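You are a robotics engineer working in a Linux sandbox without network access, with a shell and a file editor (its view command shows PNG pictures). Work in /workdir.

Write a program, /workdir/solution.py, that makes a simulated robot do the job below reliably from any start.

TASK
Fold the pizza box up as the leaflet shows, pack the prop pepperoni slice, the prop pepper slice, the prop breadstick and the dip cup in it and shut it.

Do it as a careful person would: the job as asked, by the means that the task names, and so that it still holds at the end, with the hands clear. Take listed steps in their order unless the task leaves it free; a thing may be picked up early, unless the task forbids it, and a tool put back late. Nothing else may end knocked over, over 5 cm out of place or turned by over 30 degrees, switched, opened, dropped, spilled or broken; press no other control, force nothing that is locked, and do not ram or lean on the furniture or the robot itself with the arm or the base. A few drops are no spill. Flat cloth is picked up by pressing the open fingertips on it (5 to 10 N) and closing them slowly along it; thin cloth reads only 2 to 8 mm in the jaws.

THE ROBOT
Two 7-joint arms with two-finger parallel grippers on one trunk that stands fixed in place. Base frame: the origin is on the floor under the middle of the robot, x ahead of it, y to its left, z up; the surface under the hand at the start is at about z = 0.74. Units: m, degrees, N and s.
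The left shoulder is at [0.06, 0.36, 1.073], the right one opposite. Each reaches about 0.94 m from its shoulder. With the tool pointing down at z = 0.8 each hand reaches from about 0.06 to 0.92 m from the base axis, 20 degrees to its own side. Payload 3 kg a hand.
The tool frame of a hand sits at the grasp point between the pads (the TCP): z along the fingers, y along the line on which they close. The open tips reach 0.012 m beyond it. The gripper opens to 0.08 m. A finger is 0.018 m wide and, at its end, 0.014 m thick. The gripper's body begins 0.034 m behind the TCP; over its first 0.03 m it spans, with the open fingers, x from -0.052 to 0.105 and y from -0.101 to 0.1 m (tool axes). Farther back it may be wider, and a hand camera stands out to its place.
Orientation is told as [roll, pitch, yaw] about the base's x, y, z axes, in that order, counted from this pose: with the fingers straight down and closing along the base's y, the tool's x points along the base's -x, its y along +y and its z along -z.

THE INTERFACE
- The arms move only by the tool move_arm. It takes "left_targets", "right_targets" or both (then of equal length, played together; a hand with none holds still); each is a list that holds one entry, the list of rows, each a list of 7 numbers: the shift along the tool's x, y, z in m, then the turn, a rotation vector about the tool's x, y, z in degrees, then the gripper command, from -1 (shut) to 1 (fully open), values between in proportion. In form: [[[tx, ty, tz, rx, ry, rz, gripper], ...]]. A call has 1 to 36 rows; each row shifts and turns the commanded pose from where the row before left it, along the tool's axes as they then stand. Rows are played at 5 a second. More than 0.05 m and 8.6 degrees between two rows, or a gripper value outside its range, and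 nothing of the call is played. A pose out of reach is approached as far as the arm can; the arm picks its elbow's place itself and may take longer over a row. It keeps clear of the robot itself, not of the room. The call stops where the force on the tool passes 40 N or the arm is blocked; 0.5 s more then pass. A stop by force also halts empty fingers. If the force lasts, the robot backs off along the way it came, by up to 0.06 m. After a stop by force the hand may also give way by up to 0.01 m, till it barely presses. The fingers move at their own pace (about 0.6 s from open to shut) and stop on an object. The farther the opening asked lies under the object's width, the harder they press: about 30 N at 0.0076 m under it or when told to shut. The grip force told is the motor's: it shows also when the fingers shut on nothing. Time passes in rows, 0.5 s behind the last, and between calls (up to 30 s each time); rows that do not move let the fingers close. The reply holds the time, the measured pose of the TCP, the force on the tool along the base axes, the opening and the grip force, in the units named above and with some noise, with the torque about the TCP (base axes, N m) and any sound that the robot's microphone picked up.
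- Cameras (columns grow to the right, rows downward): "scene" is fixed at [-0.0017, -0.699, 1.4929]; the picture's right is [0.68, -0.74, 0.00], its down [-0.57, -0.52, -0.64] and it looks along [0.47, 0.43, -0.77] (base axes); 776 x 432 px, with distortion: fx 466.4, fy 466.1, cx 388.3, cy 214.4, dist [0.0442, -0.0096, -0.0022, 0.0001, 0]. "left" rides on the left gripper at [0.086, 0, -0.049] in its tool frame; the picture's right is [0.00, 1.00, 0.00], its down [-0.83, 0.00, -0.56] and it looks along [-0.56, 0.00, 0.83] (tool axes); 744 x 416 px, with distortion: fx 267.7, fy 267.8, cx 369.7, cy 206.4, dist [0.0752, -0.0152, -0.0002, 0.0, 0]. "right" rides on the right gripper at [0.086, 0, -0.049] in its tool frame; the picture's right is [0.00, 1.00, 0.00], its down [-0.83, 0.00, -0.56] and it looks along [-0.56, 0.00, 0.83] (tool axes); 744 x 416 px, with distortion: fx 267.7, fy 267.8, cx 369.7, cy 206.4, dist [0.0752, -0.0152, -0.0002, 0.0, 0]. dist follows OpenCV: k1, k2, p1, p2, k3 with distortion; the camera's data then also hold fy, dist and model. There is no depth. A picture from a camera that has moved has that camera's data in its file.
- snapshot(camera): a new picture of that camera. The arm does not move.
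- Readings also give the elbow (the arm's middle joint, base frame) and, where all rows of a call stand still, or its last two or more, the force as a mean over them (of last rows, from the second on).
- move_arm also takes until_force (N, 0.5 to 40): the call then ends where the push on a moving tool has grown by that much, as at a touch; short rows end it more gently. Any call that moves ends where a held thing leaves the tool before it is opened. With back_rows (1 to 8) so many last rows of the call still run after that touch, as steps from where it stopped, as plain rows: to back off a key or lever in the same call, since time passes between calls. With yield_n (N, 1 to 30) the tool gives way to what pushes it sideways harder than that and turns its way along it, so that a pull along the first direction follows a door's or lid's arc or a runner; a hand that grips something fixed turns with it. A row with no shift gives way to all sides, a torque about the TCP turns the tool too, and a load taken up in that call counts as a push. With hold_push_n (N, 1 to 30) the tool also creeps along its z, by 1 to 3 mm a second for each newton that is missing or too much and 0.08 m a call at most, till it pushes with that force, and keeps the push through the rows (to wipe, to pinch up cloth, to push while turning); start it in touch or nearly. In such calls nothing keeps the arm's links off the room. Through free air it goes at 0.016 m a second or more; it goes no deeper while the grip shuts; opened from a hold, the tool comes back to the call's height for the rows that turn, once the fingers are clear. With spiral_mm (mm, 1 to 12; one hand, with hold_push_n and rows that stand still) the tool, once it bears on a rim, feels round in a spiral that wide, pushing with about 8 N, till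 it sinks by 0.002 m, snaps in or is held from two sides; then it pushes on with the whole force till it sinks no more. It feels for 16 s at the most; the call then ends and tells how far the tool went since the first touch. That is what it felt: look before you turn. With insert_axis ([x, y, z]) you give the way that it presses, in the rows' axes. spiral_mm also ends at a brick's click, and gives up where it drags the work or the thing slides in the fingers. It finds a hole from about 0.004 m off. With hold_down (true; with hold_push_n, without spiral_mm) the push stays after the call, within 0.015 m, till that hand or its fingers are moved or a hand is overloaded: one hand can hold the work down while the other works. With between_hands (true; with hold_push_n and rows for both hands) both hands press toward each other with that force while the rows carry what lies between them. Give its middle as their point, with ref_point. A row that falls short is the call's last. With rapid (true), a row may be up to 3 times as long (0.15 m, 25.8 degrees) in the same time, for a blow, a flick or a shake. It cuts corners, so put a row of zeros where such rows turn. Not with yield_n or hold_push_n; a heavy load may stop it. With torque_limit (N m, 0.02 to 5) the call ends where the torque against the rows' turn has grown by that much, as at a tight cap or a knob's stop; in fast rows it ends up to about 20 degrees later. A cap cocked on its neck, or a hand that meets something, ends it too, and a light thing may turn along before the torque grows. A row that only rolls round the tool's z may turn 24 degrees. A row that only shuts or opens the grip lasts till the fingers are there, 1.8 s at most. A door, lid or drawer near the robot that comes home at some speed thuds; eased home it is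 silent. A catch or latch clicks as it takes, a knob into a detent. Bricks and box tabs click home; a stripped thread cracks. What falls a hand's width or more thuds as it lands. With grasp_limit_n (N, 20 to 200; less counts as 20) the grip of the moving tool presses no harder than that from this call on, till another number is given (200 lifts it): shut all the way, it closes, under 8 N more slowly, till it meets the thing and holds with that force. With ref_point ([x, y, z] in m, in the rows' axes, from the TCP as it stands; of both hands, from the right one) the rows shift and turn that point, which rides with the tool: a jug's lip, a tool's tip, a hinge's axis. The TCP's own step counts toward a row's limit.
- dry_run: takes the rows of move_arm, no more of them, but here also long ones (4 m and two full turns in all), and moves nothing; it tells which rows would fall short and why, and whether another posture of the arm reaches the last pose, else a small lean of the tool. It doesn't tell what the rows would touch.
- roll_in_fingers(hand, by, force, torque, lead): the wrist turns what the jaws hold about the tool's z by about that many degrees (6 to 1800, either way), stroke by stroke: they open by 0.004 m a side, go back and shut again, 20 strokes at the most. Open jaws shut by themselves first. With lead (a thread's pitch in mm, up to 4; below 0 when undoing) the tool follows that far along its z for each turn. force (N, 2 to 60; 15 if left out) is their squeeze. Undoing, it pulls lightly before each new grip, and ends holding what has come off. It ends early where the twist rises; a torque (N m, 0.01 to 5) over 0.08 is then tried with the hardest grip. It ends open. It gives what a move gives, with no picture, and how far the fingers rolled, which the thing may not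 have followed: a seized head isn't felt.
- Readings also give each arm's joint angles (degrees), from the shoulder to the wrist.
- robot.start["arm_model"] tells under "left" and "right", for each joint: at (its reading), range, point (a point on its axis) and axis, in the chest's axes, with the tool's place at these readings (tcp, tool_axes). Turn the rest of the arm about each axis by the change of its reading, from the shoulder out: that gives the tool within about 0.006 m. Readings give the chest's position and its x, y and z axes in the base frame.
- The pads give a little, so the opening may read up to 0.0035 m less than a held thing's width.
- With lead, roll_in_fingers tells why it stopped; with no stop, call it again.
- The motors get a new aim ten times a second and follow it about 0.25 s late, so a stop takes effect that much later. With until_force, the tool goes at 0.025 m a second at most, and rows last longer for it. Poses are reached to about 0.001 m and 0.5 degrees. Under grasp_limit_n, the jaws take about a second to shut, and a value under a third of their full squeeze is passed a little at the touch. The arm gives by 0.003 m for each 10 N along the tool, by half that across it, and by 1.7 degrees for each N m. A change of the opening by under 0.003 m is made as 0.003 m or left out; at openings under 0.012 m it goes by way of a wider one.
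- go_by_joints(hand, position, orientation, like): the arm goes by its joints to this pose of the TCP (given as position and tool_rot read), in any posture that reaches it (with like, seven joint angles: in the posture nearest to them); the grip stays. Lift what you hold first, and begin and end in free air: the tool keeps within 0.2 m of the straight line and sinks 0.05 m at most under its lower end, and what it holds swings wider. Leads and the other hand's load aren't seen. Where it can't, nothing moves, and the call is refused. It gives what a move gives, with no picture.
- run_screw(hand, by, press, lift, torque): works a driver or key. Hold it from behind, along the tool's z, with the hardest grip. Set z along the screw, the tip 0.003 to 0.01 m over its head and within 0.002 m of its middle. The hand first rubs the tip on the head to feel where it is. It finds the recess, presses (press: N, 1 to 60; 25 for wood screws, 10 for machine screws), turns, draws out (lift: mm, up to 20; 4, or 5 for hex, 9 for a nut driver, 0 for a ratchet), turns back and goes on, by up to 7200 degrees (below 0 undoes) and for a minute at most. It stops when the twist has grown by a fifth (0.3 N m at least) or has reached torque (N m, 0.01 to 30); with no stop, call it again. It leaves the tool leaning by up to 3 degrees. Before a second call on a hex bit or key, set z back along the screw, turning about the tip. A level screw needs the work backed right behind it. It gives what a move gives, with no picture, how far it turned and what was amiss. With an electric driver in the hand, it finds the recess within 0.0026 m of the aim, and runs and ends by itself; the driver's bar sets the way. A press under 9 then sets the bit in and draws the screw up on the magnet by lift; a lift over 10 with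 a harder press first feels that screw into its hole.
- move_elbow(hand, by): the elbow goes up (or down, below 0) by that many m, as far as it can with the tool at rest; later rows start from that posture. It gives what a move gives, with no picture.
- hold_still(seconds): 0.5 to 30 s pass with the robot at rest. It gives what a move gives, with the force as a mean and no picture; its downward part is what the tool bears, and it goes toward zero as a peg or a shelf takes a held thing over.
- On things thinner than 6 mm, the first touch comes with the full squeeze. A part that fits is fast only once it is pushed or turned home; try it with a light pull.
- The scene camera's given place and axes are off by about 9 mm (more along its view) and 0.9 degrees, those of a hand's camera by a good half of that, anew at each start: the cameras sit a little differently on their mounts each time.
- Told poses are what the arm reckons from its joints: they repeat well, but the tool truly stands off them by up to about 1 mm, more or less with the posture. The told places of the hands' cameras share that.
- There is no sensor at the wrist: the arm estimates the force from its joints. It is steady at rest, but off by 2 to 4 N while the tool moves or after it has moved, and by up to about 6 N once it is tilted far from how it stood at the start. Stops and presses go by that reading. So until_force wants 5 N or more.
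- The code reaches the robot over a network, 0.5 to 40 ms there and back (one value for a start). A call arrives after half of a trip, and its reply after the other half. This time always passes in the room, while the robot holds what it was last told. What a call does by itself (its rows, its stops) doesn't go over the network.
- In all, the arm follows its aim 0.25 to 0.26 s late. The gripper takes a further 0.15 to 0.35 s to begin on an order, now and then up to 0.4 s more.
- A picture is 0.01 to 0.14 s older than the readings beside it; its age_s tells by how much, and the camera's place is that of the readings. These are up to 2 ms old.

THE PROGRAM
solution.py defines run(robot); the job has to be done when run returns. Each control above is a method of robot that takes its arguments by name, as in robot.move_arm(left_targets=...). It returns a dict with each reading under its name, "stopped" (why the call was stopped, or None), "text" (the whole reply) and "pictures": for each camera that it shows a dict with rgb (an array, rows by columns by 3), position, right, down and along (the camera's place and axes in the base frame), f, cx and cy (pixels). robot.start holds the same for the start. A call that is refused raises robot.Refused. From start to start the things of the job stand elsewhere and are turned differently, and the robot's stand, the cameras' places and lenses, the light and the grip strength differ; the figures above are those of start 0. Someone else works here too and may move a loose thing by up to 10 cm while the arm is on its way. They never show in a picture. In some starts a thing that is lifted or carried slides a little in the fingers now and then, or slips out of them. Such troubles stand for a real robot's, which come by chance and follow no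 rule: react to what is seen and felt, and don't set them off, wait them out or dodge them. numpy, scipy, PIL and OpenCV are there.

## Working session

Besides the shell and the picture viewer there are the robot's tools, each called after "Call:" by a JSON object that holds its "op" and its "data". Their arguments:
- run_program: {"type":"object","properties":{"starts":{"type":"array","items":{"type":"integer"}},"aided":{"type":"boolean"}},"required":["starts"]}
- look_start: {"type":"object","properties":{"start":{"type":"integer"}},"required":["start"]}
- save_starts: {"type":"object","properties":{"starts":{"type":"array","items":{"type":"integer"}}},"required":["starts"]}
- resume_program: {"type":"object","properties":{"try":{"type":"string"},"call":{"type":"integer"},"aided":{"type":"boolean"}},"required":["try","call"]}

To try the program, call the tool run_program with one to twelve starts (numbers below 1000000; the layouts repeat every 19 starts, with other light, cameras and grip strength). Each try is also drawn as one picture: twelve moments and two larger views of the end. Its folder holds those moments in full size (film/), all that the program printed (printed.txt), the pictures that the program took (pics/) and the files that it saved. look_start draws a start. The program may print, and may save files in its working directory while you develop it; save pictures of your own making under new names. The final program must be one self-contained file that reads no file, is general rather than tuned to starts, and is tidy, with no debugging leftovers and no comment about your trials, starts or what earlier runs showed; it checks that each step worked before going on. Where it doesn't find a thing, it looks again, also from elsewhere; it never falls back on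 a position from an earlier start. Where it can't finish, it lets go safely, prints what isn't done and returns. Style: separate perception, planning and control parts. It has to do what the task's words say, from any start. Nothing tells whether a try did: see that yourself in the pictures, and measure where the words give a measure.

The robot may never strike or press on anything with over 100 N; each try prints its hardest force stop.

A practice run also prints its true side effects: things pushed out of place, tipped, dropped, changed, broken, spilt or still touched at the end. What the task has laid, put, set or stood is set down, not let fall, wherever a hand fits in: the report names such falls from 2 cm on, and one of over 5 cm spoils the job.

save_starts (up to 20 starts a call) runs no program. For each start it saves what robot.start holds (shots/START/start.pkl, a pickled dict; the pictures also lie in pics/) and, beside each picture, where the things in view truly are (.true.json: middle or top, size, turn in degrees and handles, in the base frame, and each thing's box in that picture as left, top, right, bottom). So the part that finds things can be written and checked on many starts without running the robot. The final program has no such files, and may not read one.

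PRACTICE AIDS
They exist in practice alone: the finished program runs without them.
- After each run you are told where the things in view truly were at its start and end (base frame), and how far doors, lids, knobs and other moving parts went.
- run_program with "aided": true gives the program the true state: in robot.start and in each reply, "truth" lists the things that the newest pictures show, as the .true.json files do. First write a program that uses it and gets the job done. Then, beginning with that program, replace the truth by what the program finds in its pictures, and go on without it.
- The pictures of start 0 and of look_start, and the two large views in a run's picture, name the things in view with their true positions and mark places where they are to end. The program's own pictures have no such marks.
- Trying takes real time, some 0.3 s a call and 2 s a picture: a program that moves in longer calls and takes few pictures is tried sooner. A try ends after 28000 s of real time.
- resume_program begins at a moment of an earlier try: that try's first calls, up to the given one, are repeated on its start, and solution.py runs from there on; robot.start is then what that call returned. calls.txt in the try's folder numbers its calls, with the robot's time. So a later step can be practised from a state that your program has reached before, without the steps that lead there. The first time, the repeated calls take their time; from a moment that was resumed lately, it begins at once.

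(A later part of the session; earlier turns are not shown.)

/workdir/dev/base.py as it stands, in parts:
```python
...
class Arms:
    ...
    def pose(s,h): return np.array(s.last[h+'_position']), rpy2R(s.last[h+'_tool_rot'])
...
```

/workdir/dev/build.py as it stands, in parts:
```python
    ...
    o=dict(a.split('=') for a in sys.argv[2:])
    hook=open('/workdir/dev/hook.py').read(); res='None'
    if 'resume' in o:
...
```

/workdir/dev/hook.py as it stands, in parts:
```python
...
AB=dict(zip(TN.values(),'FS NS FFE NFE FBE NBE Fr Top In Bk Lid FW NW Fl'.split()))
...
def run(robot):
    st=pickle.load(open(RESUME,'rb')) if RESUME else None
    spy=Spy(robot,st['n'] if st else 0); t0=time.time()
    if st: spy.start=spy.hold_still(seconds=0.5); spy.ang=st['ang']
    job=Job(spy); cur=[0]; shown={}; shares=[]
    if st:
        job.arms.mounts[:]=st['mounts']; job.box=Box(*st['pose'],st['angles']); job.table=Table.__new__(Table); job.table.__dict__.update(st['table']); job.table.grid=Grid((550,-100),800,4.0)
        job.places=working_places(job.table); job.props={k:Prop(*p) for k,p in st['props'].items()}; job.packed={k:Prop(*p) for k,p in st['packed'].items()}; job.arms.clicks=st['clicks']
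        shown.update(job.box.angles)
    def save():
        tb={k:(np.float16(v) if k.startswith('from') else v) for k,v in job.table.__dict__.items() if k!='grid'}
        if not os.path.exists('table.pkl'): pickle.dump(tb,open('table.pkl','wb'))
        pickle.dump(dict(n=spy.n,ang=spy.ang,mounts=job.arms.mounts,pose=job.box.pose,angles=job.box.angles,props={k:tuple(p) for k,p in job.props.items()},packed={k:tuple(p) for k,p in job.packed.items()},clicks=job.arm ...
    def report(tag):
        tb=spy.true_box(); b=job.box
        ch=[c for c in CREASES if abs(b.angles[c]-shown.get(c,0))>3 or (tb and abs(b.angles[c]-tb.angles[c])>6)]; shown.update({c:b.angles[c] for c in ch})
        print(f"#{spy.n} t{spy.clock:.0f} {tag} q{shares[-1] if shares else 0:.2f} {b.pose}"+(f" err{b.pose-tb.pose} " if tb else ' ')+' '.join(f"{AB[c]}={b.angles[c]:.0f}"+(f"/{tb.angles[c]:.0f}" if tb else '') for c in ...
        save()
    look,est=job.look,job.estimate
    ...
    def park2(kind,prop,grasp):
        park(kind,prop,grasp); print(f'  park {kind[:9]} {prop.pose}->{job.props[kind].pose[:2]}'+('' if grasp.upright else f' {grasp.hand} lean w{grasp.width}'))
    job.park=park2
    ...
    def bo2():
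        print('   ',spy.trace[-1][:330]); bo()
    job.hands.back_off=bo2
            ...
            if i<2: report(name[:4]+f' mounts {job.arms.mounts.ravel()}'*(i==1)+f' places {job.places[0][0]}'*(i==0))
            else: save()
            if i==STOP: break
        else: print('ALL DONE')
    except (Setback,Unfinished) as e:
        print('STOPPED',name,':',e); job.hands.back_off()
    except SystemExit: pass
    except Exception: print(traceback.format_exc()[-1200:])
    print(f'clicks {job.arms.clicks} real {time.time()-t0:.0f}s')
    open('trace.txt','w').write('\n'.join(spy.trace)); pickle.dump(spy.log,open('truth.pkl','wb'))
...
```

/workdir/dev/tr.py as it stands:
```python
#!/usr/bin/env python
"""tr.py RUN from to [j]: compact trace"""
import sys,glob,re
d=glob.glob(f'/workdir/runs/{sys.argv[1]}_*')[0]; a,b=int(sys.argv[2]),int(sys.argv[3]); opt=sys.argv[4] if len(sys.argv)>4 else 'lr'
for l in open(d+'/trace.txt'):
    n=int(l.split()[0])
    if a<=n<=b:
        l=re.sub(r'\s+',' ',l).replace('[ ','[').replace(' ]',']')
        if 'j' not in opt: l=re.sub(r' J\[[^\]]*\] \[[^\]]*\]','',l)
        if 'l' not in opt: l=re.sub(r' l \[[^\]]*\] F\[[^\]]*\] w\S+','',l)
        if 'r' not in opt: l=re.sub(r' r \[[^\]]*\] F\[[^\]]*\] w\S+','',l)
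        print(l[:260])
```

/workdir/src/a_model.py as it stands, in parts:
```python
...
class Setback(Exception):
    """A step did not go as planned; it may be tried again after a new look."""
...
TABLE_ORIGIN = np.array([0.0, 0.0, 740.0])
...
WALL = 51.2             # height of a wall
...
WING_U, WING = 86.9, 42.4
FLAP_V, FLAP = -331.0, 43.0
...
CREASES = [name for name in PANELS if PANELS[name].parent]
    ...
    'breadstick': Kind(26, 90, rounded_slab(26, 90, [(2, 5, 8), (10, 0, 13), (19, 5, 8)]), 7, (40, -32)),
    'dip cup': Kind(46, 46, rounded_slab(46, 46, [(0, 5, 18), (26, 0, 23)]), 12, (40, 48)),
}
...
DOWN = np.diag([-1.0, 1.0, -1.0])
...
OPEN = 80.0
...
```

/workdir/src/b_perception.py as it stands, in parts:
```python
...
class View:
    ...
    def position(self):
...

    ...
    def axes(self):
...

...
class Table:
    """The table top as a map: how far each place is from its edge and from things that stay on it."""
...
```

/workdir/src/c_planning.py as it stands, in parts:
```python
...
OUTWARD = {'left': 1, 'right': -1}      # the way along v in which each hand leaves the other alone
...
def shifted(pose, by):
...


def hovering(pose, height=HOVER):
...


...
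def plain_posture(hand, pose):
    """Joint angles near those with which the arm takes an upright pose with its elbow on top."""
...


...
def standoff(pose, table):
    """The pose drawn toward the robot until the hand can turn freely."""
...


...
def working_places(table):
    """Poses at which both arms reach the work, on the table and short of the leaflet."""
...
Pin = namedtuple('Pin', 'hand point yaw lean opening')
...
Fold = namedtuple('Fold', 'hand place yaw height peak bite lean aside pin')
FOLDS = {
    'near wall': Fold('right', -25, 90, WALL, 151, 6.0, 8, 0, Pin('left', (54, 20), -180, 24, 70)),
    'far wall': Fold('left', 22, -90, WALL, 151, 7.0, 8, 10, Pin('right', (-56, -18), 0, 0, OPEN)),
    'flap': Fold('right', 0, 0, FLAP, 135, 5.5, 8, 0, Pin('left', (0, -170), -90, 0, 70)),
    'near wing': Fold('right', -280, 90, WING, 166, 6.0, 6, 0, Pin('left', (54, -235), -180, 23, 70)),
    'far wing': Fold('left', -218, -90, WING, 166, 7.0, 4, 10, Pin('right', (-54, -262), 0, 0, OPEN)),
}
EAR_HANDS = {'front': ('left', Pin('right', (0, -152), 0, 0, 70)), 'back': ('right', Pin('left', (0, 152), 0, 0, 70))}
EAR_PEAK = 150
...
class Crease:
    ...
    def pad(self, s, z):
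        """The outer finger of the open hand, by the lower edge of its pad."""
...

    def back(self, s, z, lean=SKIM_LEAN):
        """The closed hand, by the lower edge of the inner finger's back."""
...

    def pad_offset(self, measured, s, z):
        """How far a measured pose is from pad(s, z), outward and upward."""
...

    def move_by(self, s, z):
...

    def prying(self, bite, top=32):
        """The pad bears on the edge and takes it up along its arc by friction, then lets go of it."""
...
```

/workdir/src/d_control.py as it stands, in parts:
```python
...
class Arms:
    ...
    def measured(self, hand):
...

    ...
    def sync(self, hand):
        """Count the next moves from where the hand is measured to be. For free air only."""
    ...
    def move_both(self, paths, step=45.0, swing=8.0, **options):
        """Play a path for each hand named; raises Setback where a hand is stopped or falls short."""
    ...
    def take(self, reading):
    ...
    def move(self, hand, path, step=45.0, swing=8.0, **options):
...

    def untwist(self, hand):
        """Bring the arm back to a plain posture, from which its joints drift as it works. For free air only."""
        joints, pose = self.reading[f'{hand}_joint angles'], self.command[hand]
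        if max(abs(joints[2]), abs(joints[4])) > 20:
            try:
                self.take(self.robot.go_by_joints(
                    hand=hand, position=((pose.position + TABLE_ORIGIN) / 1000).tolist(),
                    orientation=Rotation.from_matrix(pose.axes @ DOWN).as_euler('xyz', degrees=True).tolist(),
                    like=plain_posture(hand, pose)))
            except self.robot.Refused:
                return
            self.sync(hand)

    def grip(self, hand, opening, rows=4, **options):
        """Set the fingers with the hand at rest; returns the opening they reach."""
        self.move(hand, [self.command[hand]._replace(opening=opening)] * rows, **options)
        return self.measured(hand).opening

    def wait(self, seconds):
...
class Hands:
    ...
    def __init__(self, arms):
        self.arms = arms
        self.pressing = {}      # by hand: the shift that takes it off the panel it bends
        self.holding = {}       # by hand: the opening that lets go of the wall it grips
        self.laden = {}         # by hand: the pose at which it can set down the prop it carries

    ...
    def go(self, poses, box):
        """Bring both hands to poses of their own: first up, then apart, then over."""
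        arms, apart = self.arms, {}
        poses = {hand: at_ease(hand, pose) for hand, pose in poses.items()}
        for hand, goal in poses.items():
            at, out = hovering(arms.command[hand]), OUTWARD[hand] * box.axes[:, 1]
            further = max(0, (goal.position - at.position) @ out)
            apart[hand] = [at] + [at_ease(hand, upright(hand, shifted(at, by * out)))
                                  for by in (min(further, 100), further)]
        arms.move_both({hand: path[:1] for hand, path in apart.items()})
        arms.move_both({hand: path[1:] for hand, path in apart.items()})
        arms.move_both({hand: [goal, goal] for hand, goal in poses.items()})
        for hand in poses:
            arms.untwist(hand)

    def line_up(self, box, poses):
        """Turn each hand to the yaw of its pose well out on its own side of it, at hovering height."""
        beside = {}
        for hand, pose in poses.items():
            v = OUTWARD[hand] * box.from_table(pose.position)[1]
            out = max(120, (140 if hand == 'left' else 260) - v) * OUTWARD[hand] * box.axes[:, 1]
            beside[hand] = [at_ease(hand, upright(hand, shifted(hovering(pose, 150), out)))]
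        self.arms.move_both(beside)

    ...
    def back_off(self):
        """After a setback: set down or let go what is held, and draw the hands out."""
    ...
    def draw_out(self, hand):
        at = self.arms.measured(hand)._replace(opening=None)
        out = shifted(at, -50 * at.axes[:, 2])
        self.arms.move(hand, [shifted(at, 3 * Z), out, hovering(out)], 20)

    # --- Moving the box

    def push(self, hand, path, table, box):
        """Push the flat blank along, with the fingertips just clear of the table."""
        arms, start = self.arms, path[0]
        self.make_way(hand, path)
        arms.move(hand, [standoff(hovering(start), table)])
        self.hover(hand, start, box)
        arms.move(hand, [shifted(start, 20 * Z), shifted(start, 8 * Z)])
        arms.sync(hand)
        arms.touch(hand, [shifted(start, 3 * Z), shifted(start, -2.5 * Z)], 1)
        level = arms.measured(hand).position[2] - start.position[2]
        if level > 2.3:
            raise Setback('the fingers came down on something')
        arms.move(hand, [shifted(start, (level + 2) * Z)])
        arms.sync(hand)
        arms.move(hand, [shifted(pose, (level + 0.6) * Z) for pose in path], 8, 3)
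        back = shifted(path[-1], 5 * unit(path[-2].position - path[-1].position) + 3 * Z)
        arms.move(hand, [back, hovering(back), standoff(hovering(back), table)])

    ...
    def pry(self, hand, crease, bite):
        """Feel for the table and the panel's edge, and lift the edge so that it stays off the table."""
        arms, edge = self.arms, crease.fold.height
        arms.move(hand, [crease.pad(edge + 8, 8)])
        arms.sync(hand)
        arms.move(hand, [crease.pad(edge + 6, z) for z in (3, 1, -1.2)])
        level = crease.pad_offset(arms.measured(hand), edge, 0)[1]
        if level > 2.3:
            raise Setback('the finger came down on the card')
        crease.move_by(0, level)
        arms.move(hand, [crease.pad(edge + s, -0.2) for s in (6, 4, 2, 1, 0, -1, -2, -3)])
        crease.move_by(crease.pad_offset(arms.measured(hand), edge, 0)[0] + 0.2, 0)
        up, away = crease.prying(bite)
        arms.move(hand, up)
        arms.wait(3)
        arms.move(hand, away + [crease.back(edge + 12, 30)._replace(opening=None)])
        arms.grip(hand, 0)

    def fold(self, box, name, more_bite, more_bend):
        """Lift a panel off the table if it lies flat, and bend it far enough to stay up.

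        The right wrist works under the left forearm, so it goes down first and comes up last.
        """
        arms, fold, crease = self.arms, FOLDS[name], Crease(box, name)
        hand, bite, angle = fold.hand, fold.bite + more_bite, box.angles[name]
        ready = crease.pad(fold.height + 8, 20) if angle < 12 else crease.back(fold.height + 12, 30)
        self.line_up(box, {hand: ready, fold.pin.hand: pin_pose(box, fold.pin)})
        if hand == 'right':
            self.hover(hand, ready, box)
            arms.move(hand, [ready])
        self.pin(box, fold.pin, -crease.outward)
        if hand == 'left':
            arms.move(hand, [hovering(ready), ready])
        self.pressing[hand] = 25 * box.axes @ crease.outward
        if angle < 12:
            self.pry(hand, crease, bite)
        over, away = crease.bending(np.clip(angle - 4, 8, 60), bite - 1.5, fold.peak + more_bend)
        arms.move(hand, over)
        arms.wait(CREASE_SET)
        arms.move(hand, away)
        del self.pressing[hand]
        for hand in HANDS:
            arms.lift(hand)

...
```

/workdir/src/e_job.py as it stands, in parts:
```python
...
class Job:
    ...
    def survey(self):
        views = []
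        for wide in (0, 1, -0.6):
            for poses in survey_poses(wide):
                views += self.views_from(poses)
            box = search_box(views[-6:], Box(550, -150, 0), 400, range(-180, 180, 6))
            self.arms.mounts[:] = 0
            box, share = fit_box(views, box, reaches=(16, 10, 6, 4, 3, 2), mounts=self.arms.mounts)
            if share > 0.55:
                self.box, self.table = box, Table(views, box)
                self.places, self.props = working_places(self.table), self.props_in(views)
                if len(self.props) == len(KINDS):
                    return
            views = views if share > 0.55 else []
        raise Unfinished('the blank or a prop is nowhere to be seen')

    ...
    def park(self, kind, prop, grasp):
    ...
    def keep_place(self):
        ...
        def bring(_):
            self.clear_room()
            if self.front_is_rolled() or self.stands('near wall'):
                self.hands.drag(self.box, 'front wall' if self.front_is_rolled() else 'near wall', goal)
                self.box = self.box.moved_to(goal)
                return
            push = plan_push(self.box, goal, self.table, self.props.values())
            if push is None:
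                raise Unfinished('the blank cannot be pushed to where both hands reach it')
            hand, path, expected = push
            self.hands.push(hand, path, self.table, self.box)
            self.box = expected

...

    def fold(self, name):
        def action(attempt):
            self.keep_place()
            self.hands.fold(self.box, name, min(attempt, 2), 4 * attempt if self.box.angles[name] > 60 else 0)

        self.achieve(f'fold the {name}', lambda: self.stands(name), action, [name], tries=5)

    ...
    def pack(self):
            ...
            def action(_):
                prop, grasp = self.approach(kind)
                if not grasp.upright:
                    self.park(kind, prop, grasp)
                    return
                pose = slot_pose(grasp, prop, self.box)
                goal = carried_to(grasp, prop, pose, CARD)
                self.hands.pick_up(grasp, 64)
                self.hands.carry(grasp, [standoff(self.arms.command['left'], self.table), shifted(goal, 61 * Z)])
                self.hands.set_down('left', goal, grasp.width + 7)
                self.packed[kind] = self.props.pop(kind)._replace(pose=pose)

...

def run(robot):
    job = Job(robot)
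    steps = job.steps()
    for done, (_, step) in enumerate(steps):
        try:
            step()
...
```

```bash
cd /workdir && python - <<'E'
p='src/c_planning.py'; s=open(p).read()
a=s.index("FOLDS = {"); b=s.index("EAR_HANDS")
s=s[:a]+"""FOLDS = {
    'near wall': Fold('right', -25, 90, WALL, 151, 6.5, 8, 0, Pin('left', (54, 20), -180, 24, 70)),
    'far wall': Fold('left', 22, -90, WALL, 151, 7.0, 8, 16, Pin('right', (-52, -18), 0, 10, OPEN)),
    'flap': Fold('right', 0, 0, FLAP, 135, 5.5, 8, 0, Pin('left', (0, -170), -90, 0, 70)),
    'near wing': Fold('right', -280, 90, WING, 166, 7.0, 6, 0, Pin('left', (54, -235), -180, 23, 70)),
    'far wing': Fold('left', -218, -90, WING, 166, 7.0, 4, 16, Pin('right', (-51, -262), 0, 10, OPEN)),
}
"""+s[b:]
open(p,'w').write(s)
p='src/d_control.py'; s=open(p).read()
a=s.index("    def untwist("); b=s.index("    def grip(")
s=s[:a]+'''    def swing(self, hand, pose):
        """Go to an upright pose by the joints, in a plain posture. For free air only."""
        try:
            self.take(self.robot.go_by_joints(
                hand=hand, position=((pose.position + TABLE_ORIGIN) / 1000).tolist(),
                orientation=Rotation.from_matrix(pose.axes @ DOWN).as_euler('xyz', degrees=True).tolist(),
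                like=plain_posture(hand, pose)))
        except self.robot.Refused:
            pass
        self.sync(hand)

    def is_twisted(self, hand):
        """Have the upper arm and the forearm rolled out of the plain posture, as they do by and by?"""
        joints = self.reading[f'{hand}_joint angles']
        return max(abs(joints[2]), abs(joints[4])) > 20

'''+s[b:]
a=s.index("        arms.move_both({hand: path[:1] for"); b=s.index("    def line_up(")
s=s[:a]+'''        try:
            for stage in (slice(0, 1), slice(1, 3)):
                arms.move_both({hand: path[stage] for hand, path in apart.items()})
            arms.move_both({hand: [goal, goal] for hand, goal in poses.items()})
            astray = [hand for hand in poses if arms.is_twisted(hand)]
        except Setback:
            self.back_off()
            astray = poses
        for hand in astray:
            arms.swing(hand, poses[hand])

'''+s[b:]
s=s.replace("""        out = shifted(at, -50 * at.axes[:, 2])
        self.arms.move(hand, [shifted(at, 3 * Z), out, hovering(out)], 20)
""","""        out = shifted(at, -50 * at.axes[:, 2])
        above = standoff(hovering(out), self.table) if self.table else hovering(out)
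        self.arms.move(hand, [shifted(at, 3 * Z), out, hovering(out), above], 20)
        if OUTWARD[hand] * above.position[1] < 300:
            self.arms.move(hand, [shifted(above, 120 * OUTWARD[hand] * Y)])
""")
s=s.replace("""        self.arms = arms
        self.pressing""","""        self.arms, self.table = arms, None
        self.pressing""")
s=s.replace("def push(self, hand, path, table, box):","def push(self, hand, path, box):").replace("standoff(hovering(start), table)","standoff(hovering(start), self.table)").replace("standoff(hovering(back), table)","standoff(hovering(back), self.table)")
a=s.index("        arms.move(hand, [crease.pad(edge + s, -0.2) for s in"); b=s.index("    def fold(self")
s=s[:a]+'''        for more in (0, 0.3, 0.8):
            arms.move(hand, [crease.pad(edge + s, -0.2) for s in (6, 4, 2, 1, 0, -1, -2, -3)])
            crease.move_by(crease.pad_offset(arms.measured(hand), edge, 0)[0] + 0.2, 0)
            up, away = crease.prying(bite + more)
            arms.move(hand, up)
            if np.linalg.norm(arms.measured(hand).position - up[-1].position) > 3:
                arms.wait(3)
                arms.move(hand, away + [crease.back(edge + 12, 30)._replace(opening=None)])
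                arms.grip(hand, 0)
                return
            arms.move(hand, away + [crease.pad(edge + 8, 4)])
        raise Setback('the edge slips off the finger')

'''+s[b:]
s=s.replace("            arms.move(hand, [hovering(ready), ready])\n","            arms.move(hand, [hovering(ready)])\n            arms.move(hand, [ready], 20)\n")
open(p,'w').write(s)
p='src/e_job.py'; s=open(p).read()
s=s.replace("self.hands.push(hand, path, self.table, self.box)","self.hands.push(hand, path, self.box)")
s=s.replace("                self.box, self.table = box, Table(views, box)\n","                self.box, self.table = box, Table(views, box)\n                self.hands.table = self.table\n")
open(p,'w').write(s)
p='dev/hook.py'; s=open(p).read()
s=s.replace("        job.places=working_places(job.table);","        job.hands.table=job.table; job.places=working_places(job.table);")
open(p,'w').write(s)
E
python dev/build.py dev resume=077:598 tries=2
```

```text
077_start3 598 step 5
1873 lines
```

Call:
{"op": "resume_program", "data": {"try": "077_start3", "call": 598, "aided": true}}

```text
start 3: the program ran to its end; ended at 952 s after 247 calls; force stops 0; side effects: none; picture: runs/078_start3/film.png
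truly, at the start (base frame, m): pizza box middle [0.643, -0.117, 0.741], turned 150.0 degrees; prop pepperoni slice middle [0.478, 0.217, 0.751], turned 111.0 degrees; pizza box inside top [0.643, -0.119, 0.743], turned 150.0 degrees; prop pepper slice middle [0.646, 0.308, 0.751], turned 128.0 degrees; prop breadstick middle [0.779, 0.35, 0.751], turned -109.0 degrees; dip cup middle [0.541, 0.36, 0.753], turned -30.0 degrees; pizza box right back ear middle [0.481, -0.164, 0.741], turned to 0.0 degrees (shut 90.0, open 0.0); pizza box right side middle [0.542, -0.058, 0.741], turned to 0.0 degrees (shut 90.0, open 0.0); pizza box back wall middle [0.582, -0.223, 0.741], turned to -0.0 degrees (shut 90.0, open 0.0); pizza box right lid wing middle [0.429, -0.273, 0.741], turned to 0.0 degrees (shut 90.0, open 0.0); pizza box lid middle [0.523, -0.324, 0.741], turned to 0.0 degrees (shut 90.0, open 0.0); pizza box right front ear middle [0.604, 0.048, 0.741], turned to -0.0 degrees (shut 90.0, open 0.0); pizza box left back ear middle [0.683, -0.281, 0.741], turned to 0.0 degrees (shut 90.0, open 0.0); pizza box left side middle [0.745, -0.176, 0.741], turned to 0.0 degrees (shut 90.0, open 0.0); pizza box front wall middle [0.705, -0.011, 0.741], turned to -0.0 degrees (shut 90.0, open 0.0); pizza box left lid wing middle [0.614, -0.381, 0.741], turned to 0.0 degrees (shut 90.0, open 0.0)
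truly, at the end (base frame, m): pizza box wall top middle [0.485, 0.184, 0.793], turned to 83.0 degrees (shut 90.0, open 0.0); pizza box right front ear middle [0.423, 0.182, 0.767], turned to 89.6 degrees (shut 90.0, open 0.0); pizza box front wall middle [0.485, 0.187, 0.767], turned to 89.5 degrees (shut 90.0, open 0.0); pizza box inner wall middle [0.486, 0.18, 0.768], turned to 96.1 degrees (shut 90.0, open 0.0); pizza box lid flap middle [0.486, 0.176, 0.765], turned to 87.5 degrees (shut 90.0, open 0.0); pizza box lid middle [0.489, 0.085, 0.789], turned to 92.6 degrees (shut 90.0, open 0.0); pizza box right lid wing middle [0.404, 0.085, 0.769], turned to 95.2 degrees (shut 90.0, open 0.0); pizza box right side middle [0.397, 0.087, 0.767], turned to 89.5 degrees (shut 90.0, open 0.0); pizza box left side middle [0.58, 0.094, 0.767], turned to 89.5 degrees (shut 90.0, open 0.0); pizza box right back ear middle [0.429, -0.005, 0.767], turned to 89.6 degrees (shut 90.0, open 0.0); pizza box back wall middle [0.492, -0.006, 0.767], turned to 89.4 degrees (shut 90.0, open 0.0)
truly, parts that move: pizza box right back ear turns from 90 (shut) to 0 (open) degrees: 0 at the start, 0 to 90.1 on the way, 89.6 at the end; pizza box right side turns from 90 (shut) to 0 (open) degrees: 0 at the start, 0 to 89.6 on the way, 89.5 at the end; pizza box back wall turns from 90 (shut) to 0 (open) degrees: -0 at the start, -0.1 to 90.5 on the way, 89.4 at the end; pizza box right lid wing turns from 90 (shut) to 0 (open) degrees: 0 at the start, 0 to 159.7 on the way, 95.2 at the end; pizza box lid turns from 90 (shut) to 0 (open) degrees: 0 at the start, -1.6 to 92.6 on the way, 92.6 at the end; pizza box right front ear turns from 90 (shut) to 0 (open) degrees: -0 at the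 start, -0 to 89.7 on the way, 89.6 at the end; pizza box left back ear turns from 90 (shut) to 0 (open) degrees: 0 at the start, 0 to 91.6 on the way, 90.6 at the end; pizza box left side turns from 90 (shut) to 0 (open) degrees: 0 at the start, 0 to 89.5 on the way, 89.5 at the end
#653 t741  q0.95 [487.2  94.    1.9] err[ 0.6 -0.6 -0.1] Top=90/84 FW=94/94
#688 t787  q0.96 [487.5  90.7   2.2] err[ 0.4 -0.5 -0. ] Top=90/83 In=90/96 Bk=39/39 Lid=11/11 NBE=89/88
#715 t817  q0.95 [487.6  90.6   2.1] err[ 0.4 -0.6 -0.1] Top=90/83 In=90/96
#744 t847  q0.96 [487.6  90.8   2.2] err[ 0.5 -0.4 -0.1] Top=90/83
#771 t875  q0.95 [487.5  90.7   2.2] err[ 0.4 -0.5 -0.1] Top=90/83
#800 t902  q0.94 [489.1  91.2   1.9] err[ 0.5 -0.6 -0. ] Top=91/83 In=90/96
#845 t952  q0.68 [489.3  90.    2. ] err[ 0.5 -0.6 -0.1] Top=90/83 In=90/96 Bk=90/89 Lid=90/93 Fl=77/88
ALL DONE
clicks 2 real 420s
```

View /workdir/runs/078_start3/film.png

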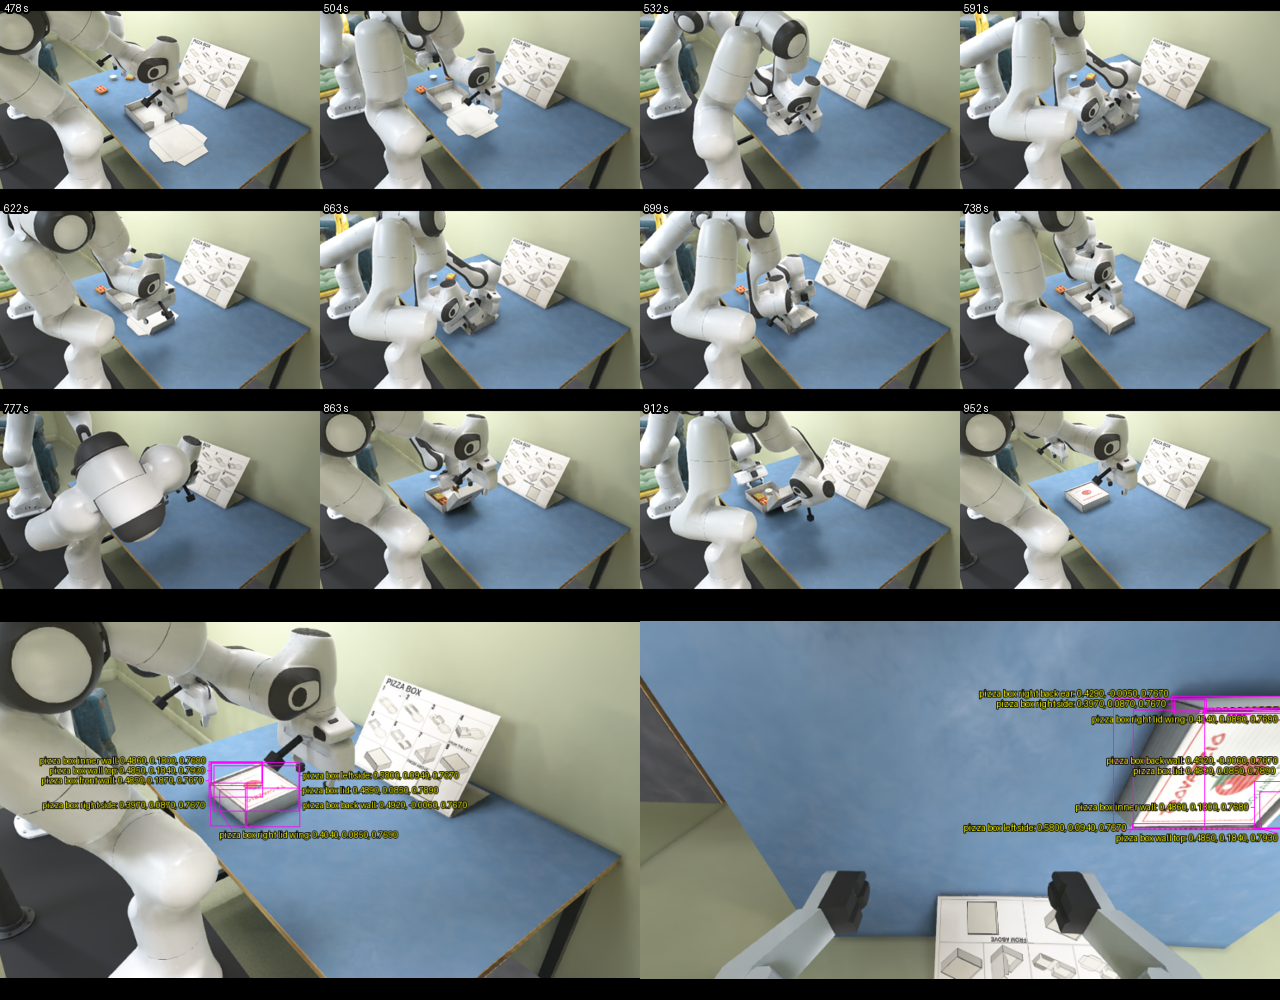

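```bash
cd /workdir && python dev/tr.py 078 600 846 | grep -v -E " (go|lift|swing):" | sed -E 's/ r \[[^]]*\] F\[[^]]*\] w(80.0|79.[0-9]) / /' | cut -c1-170
```

```text
601 line_up:1180 t=682 l [583.5 236. 160.9] F[-0.2 -0.7 1.6] w79.8 FS=89 FBE=88 
603 hover:1194 t=683 l [584.4 235.2 160.8] F[-0.3 -0.1 1.1] w79.8 
606 pin:1273 t=685 l [584.2 234.9 161.] F[0.1 -0.1 1.5] w79.8 FFE=90 
608 pin:1276 t=687 l [584.1 235.3 161.] F[0.3 -0.7 1.8] w79.8 
610 pin:1278 t=688 l [583.9 235.3 161.1] F[0.3 -0.6 1.8] w79.8 
612 fold:1319 t=690 l [591.8 -126.1 140.3] F[-0.1 -1.3 1.7] w79.8 
614 fold:1320 t=692 l [592.4 -125.2 34.1] F[-0.1 0.2 1.9] w79.8 
616 pry:1285 t=693 l [592.5 -123.9 21.5] F[-0.2 -0.6 0.7] w79.8 
618 pry:1287 t=694 l [590.7 -126.7 16.] F[-1.5 0.4 4.6] w79.7 
620 pry:1293 t=697 l [585.1 -126.4 17.] F[7.4 0. 0.8] w80.0 FW=2 
622 pry:1296 t=699 l [572.5 -127. 35.] F[0.5 0.1 1.6] w79.8 pizza box[487 95 2 -178] FW=6 
624 pry:1302 t=701 l [593.1 -126.3 20.9] F[0.1 0.5 0.9] w79.8 
626 pry:1293 t=703 l [584.1 -126.5 16.7] F[4.7 -1.8 2.7] w80.0 
628 pry:1296 t=705 l [576.7 -125.3 37.6] F[10.7 -0.4 2.5] w80.0 FW=35 
630 pry:1298 t=709 l [576.6 -125.2 37.7] F[10.3 -0.3 2.9] w80.0 
632 pry:1299 t=710 l [649.8 -125.3 44.9] F[-0.4 -0.7 0.5] w79.8 FW=16 
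634 pry:1300 t=712 l [650.7 -125.1 44.6] F[0.1 -0.2 1.5] w0.0 
636 fold:1325 t=719 l [568.8 -128.2 24.6] F[-0.8 0.2 6.7] w0.0 FW=156 
638 fold:1326 t=730 l [569.1 -128.2 24.] F[-0.1 -0.5 5.6] w0.0 
640 fold:1327 t=731 l [621.6 -125.8 43.4] F[0.5 -0.5 0.6] w0.0 FW=94 
654 raise_lid:1395 t=745 l [405.6 228.4 241.5] F[0.2 0.5 0.9] w79.5 r [501. -317.8 149.] F[-0.8 -0.1 0.] w59.8 NFE=90 
656 hover:1194 t=747 l [482.9 185.2 143.6] F[-0.3 0.5 0.1] w31.7 r [500.8 -319.5 148.6] F[-0.8 -0.4 -1.1] w59.8 
659 take_wall:1256 t=750 l [482.7 184.9 38.8] F[-0.2 0.4 1.5] w9.3 r [500.7 -319.3 148.5] F[-0.1 -0.3 -2.] w59.8 pizza box[487 91 2 -178] 
661 raise_lid:1397 t=751 l [482.6 195.8 38.8] F[0. -0.5 2.6] w9.3 r [500.9 -318.8 148.9] F[-0.3 -0.4 -1.7] w59.8 pizza box[487 96 29 -178] Lid=-2 
663 raise_lid:1398 t=753 l [482.5 195.7 38.7] F[-0.3 -0.7 1.2] w9.3 r [497.5 -219.4 60.3] F[0.1 -0.4 0.1] w59.8 Fl=81 
665 raise_lid:1399 t=755 l [482.9 185.1 39.3] F[0.1 0.4 1.7] w9.3 r [497.7 -219.2 60.5] F[0.4 -1.8 0.5] w60.0 pizza box[487 91 3 -178] Fl=79 Lid=9 
667 raise_lid:1400 t=761 l [483.1 185.1 39.1] F[0.2 1.4 0.4] w9.3 r [489. 53.5 195.] F[1.1 0.1 -1.6] w59.8 Lid=28 
669 raise_lid:1403 t=772 l [483.1 185.1 39.1] F[0.5 -0.4 1.4] w9.3 r [488.9 53.3 194.7] F[1.2 0.1 -1.7] w59.8 
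671 raise_lid:1404 t=775 l [483. 185.1 39.2] F[-1. -0.1 2.2] w9.3 r [496.5 -175.9 121.6] F[0.3 -1.6 -0.5] w59.8 Lid=11 
673 raise_lid:1406 t=777 l [483.2 184.9 39.3] F[0. 1.2 2.8] w9.3 r [499.6 -297.3 236.9] F[-0.4 0.4 -1.] w59.8 Bk=39 
675 let_go:1220 t=778 l [483.3 184.9 39.2] F[0.4 0.9 2.5] w32.3 r [499.8 -297.1 236.8] F[0.3 1. -1.1] w59.8 pizza box[487 91 1 -178] 
689 approach:1619 t=794 l [409.7 271. 143.6] F[-0.8 0.5 0.6] w80.0 
692 pick_up:1436 t=795 l [408. 270.9 51.3] F[-0.3 0.5 1.2] w80.0 
694 pick_up:1438 t=797 l [411.4 271.7 19.7] F[0.8 -0.5 1.4] w80.0 
696 pick_up:1440 t=800 l [411.4 271.8 19.7] F[0.5 0.4 1.5] w54.6 
698 carry:1448 t=801 l [410.5 271.8 83.1] F[0.6 1.1 -0.3] w54.6 pepperoni[410 273 74 -174] 
700 carry:1448 t=804 l [455. 47.4 83.6] F[-0.1 -0.2 0.9] w54.6 pepperoni[455 49 75 -178] 
702 set_down:1460 t=808 l [455.4 48.8 22.6] F[0.8 0.8 3.9] w54.6 pepperoni[455 50 14 -178] 
704 set_down:1464 t=810 l [455.4 48.9 21.7] F[-0.5 0. 1.] w60.6 
706 set_down:1465 t=811 l [455.2 49. 142.] F[0.1 0.3 0.2] w60.6 
716 approach:1619 t=820 l [650.7 307.6 142.3] F[0.5 1.2 1.1] w79.5 
719 pick_up:1436 t=821 l [648.2 307.9 50.8] F[-0.7 0.2 1.7] w79.5 
721 pick_up:1438 t=823 l [647. 307.9 19.2] F[0.5 -0.2 0.5] w79.5 
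723 pick_up:1440 t=826 l [646.5 307.4 19.2] F[0.2 1. 0.8] w54.6 
725 carry:1448 t=828 l [646.1 308.1 83.] F[0.6 0. 0.2] w54.6 pepper sl[646 308 75 128] 
727 carry:1448 t=833 l [451.6 127.6 83.2] F[-0.5 0.1 -0.2] w54.6 pepper sl[452 128 75 3] 
729 set_down:1460 t=836 l [452.7 128.1 22.5] F[-0.3 0.2 0.9] w54.6 pepper sl[453 128 14 2] stopped in row 13 (left hand): the force on the tool changed by as much as was 
731 set_down:1464 t=838 l [453.3 128.9 22.4] F[0.2 0.5 0.8] w60.6 
733 set_down:1465 t=840 l [453.3 128.7 141.6] F[-0.7 0.3 1.1] w60.6 
745 approach:1619 t=850 l [777.2 350.5 140.2] F[0.4 1.2 1.4] w49.6 
748 pick_up:1436 t=851 l [778.1 350.8 47.8] F[-1.3 0.1 1.4] w49.6 
750 pick_up:1438 t=853 l [779.8 350.7 17.8] F[-0.5 -0.4 1.5] w49.6 
752 pick_up:1440 t=857 l [779.7 350.6 18.] F[-0.6 -0.5 1.3] w25.0 
754 carry:1448 t=858 l [779.7 350.4 82.3] F[-0.3 -0.7 0.3] w25.0 breadstic[779 350 75 -109] 
756 carry:1448 t=863 l [529. 60.5 82.7] F[-0.2 0.3 0.9] w25.0 breadstic[529 61 75 -178] 
758 set_down:1460 t=866 l [529.6 60.2 21.4] F[-1.3 -0.3 3.5] w25.0 breadstic[530 61 14 -178] 
760 set_down:1464 t=868 l [528.9 60.9 21.3] F[-0.2 1.1 1.5] w33.0 
762 set_down:1465 t=870 l [528.8 61. 142.2] F[-0.3 -0.6 0.9] w33.0 
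772 approach:1619 t=877 l [544.2 360.6 141.2] F[-0.1 -0.3 0.4] w70.1 
775 pick_up:1436 t=879 l [542.8 359.5 53.9] F[-0.1 -0.2 0.8] w70.1 
777 pick_up:1438 t=880 l [542. 359.2 24.] F[0.1 -0.8 2.1] w70.1 
779 pick_up:1440 t=884 l [542. 359.2 24.] F[0.1 -0.8 2.1] w44.5 
781 carry:1448 t=885 l [541.3 359.1 87.7] F[-0.1 1.1 0.4] w44.5 dip cup[541 360 77 -30] 
783 carry:1448 t=888 l [526.6 140.6 88.6] F[-0.8 -0.4 0.] w44.5 dip cup[527 142 78 -59] 
785 set_down:1460 t=892 l [525.7 139.8 27.] F[0.2 0.3 1.8] w44.5 dip cup[526 141 16 -59] stopped in row 14 (left hand): the force on the tool changed by as much as was as
787 set_down:1464 t=894 l [525.7 139.8 27.] F[0.3 0.3 1.7] w53.4 pizza box[489 92 1 -178] 
789 set_down:1465 t=895 l [524.6 139.9 141.] F[-0.9 0. 0.7] w53.4 
801 hover:1194 t=906 l [484.5 224.4 138.6] F[-0.1 -0.8 1.4] w60.0 
804 shut_lid:1417 t=908 l [484.9 204.6 47.8] F[0.3 1.3 2.3] w60.0 
806 shut_lid:1418 t=912 l [484.9 203.6 47.7] F[0.9 0.9 0.5] w60.0 r [497.4 -178.4 122.5] F[-0.7 -0.4 -1.7] w59.8 pizza box[489 90 1 -178] 
808 shut_lid:1419 t=917 l [484.8 204. 47.8] F[0.1 -0.7 1.8] w60.0 r [492.2 9.8 91.3] F[0.3 -2. 0.4] w59.8 Lid=40 Bk=90 FBE=90 NBE=90 
810 shut_lid:1421 t=919 l [484.8 204.4 47.8] F[0.9 0.1 1.7] w60.0 r [491.2 26.8 77.5] F[1.2 1. 1.5] w60.0 Lid=72 
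812 shut_lid:1422 t=922 l [485.8 183.5 91.7] F[0.2 2.1 1.] w60.0 r [491.4 25.3 77.7] F[0.9 -1.5 1.6] w60.0 Fl=109 
814 shut_lid:1424 t=923 l [485.4 184.3 81.1] F[1.1 1.8 2.] w60.0 r [491.8 27. 76.2] F[2.1 0. 1.8] w59.8 Fl=112 Lid=76 
816 shut_lid:1424 t=924 l [485.6 184.8 72.6] F[0.9 2.2 2.] w60.0 r [492. 28.1 74.6] F[1.7 -0.4 1.3] w59.8 Lid=78 
818 shut_lid:1424 t=925 l [485.5 187.3 70.5] F[-0.1 3.3 1.3] w60.0 r [491.9 29.7 73.] F[1. -0.4 4.] w59.8 Lid=80 
820 shut_lid:1424 t=926 l [485.5 190.8 70.8] F[1.1 1.2 2.1] w60.0 r [491.6 29. 69.8] F[1.7 -0.9 1.2] w59.8 Fl=91 Lid=87 Bk=88 
822 shut_lid:1425 t=927 l [482.2 275.1 76.5] F[-0.2 0.1 1.9] w60.0 r [491.1 30.6 69.3] F[1. 0.7 -0.1] w59.8 
824 shut_lid:1427 t=928 l [482.3 274.6 76.7] F[0.6 -0.4 2.3] w60.0 r [491.1 31.1 66.7] F[-0.1 0.1 2.6] w59.8 Lid=91 Fl=89 
826 shut_lid:1427 t=929 l [482.2 274.7 76.7] F[0.6 -0.4 2.3] w60.0 r [491.2 32. 65.3] F[0.2 0.5 8.4] w59.8 Bk=90 FBE=92 
828 shut_lid:1427 t=930 l [482.1 274.7 76.8] F[0.6 -0.5 2.2] w60.0 r [491.3 32.1 65.2] F[-3.2 -0.3 16.] w59.8 
830 shut_lid:1428 t=940 l [482.2 274.7 76.7] F[0.6 -0.5 2.2] w60.0 r [492.3 32.2 65.3] F[-0.5 0.4 15.] w59.8 pepperoni[457 50 14 -178] pepper sl[455 129 14 2] 
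832 shut_lid:1429 t=943 l [482.4 274.5 76.4] F[1.5 -0.2 2.1] w60.0 r [492.1 -18.6 209.4] F[0.3 3.2 -2.6] w59.8 Fl=88 Lid=93 
```

```bash
cd /workdir && ls runs/078_start3/pics | grep png | tr '\n' ' '; python - <<'E'
import glob,cv2,numpy as np
fs=sorted(glob.glob('/workdir/runs/078_start3/pics/*left.png'))
ims=[cv2.resize(cv2.imread(f)[100:380,130:500],None,fx=2,fy=2,interpolation=cv2.INTER_CUBIC) for f in (fs[-3],fs[-1])]
cv2.imwrite('/workdir/v/a.png',np.hstack(ims)); print(fs[-3],fs[-1])
E
```

```text
654_right.png 661_right.png 710_left.png 711_right.png 716_left.png 746_left.png 747_right.png 750_left.png 773_left.png 774_right.png 778_left.png 803_left.png 804_right.png 807_left.png 831_left.png 832_right.png 835_left.png 860_left.png 861_right.png 864_left.png 906_left.png 907_right.png /workdir/runs/078_start3/pics/860_left.png /workdir/runs/078_start3/pics/906_left.png
```

View /workdir/v/a.png

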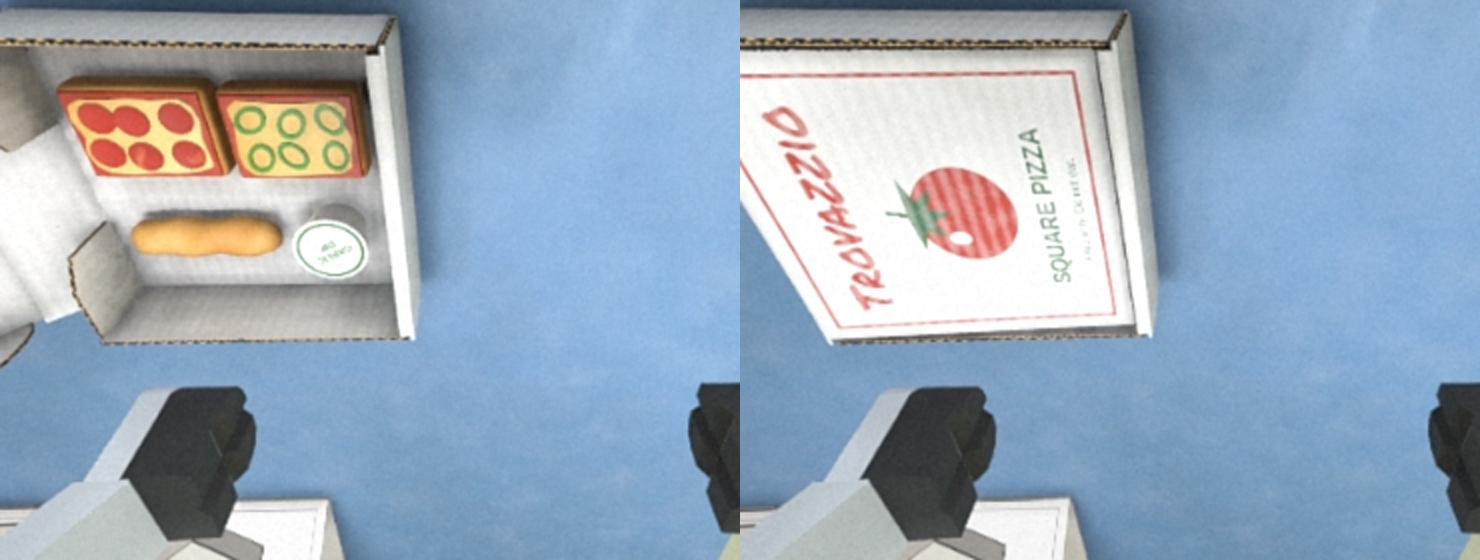

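```bash
cd /workdir && sed -i "s/\]), 12, (40, 48)),/]), 12, (38, 48)),/" src/a_model.py && sed -i "s/self.hands.set_down('left', goal, grasp.width + 7)/self.hands.set_down('left', goal, grasp.width + 6)/" src/e_job.py && python - <<'E'
p='/workdir/dev/hook.py'; s=open(p).read()
s=s.replace("""        ch=[c for c in CREASES if abs(b.angles[c]-shown.get(c,0))>3 or (tb and abs(b.angles[c]-tb.angles[c])>6)]""","""        ch=[c for c in CREASES if abs(b.angles[c]-shown.get(c,0))>8 or (tb and abs(b.angles[c]-tb.angles[c])>12)]""")
s=s.replace("""        print(f"#{spy.n} t{spy.clock:.0f} {tag} q{shares[-1] if shares else 0:.2f} {b.pose}"+(f" err{b.pose-tb.pose} " if tb else ' ')+' '.join(f"{AB[c]}={b.angles[c]:.0f}"+(f"/{tb.angles[c]:.0f}" if tb else '') for c in ch))
""","""        line=f"#{spy.n} t{spy.clock:.0f} {tag} q{shares[-1] if shares else 0:.2f} {b.pose}"+(f" err{b.pose-tb.pose} " if tb else ' ')+' '.join(f"{AB[c]}={b.angles[c]:.0f}"+(f"/{tb.angles[c]:.0f}" if tb else '') for c in ch)
        note(line)
""")
s=s.replace("def run(robot):\n","def note(line): open('looks.txt','a').write(line+'\\n')\ndef run(robot):\n")
s=s.replace("park(kind,prop,grasp); print(f'  park","park(kind,prop,grasp); note(f'  park")
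s=s.replace("print('   ',spy.trace[-1][:330]); bo()","note('   SETBACK '+spy.trace[-1][:400]); bo()")
s=s.replace("    print(f'clicks {job.arms.clicks} real","    print(f'clicks {job.arms.clicks} cpu {time.process_time():.0f} real")
open(p,'w').write(s)
E
python dev/build.py dev
```

```text
1875 lines
```

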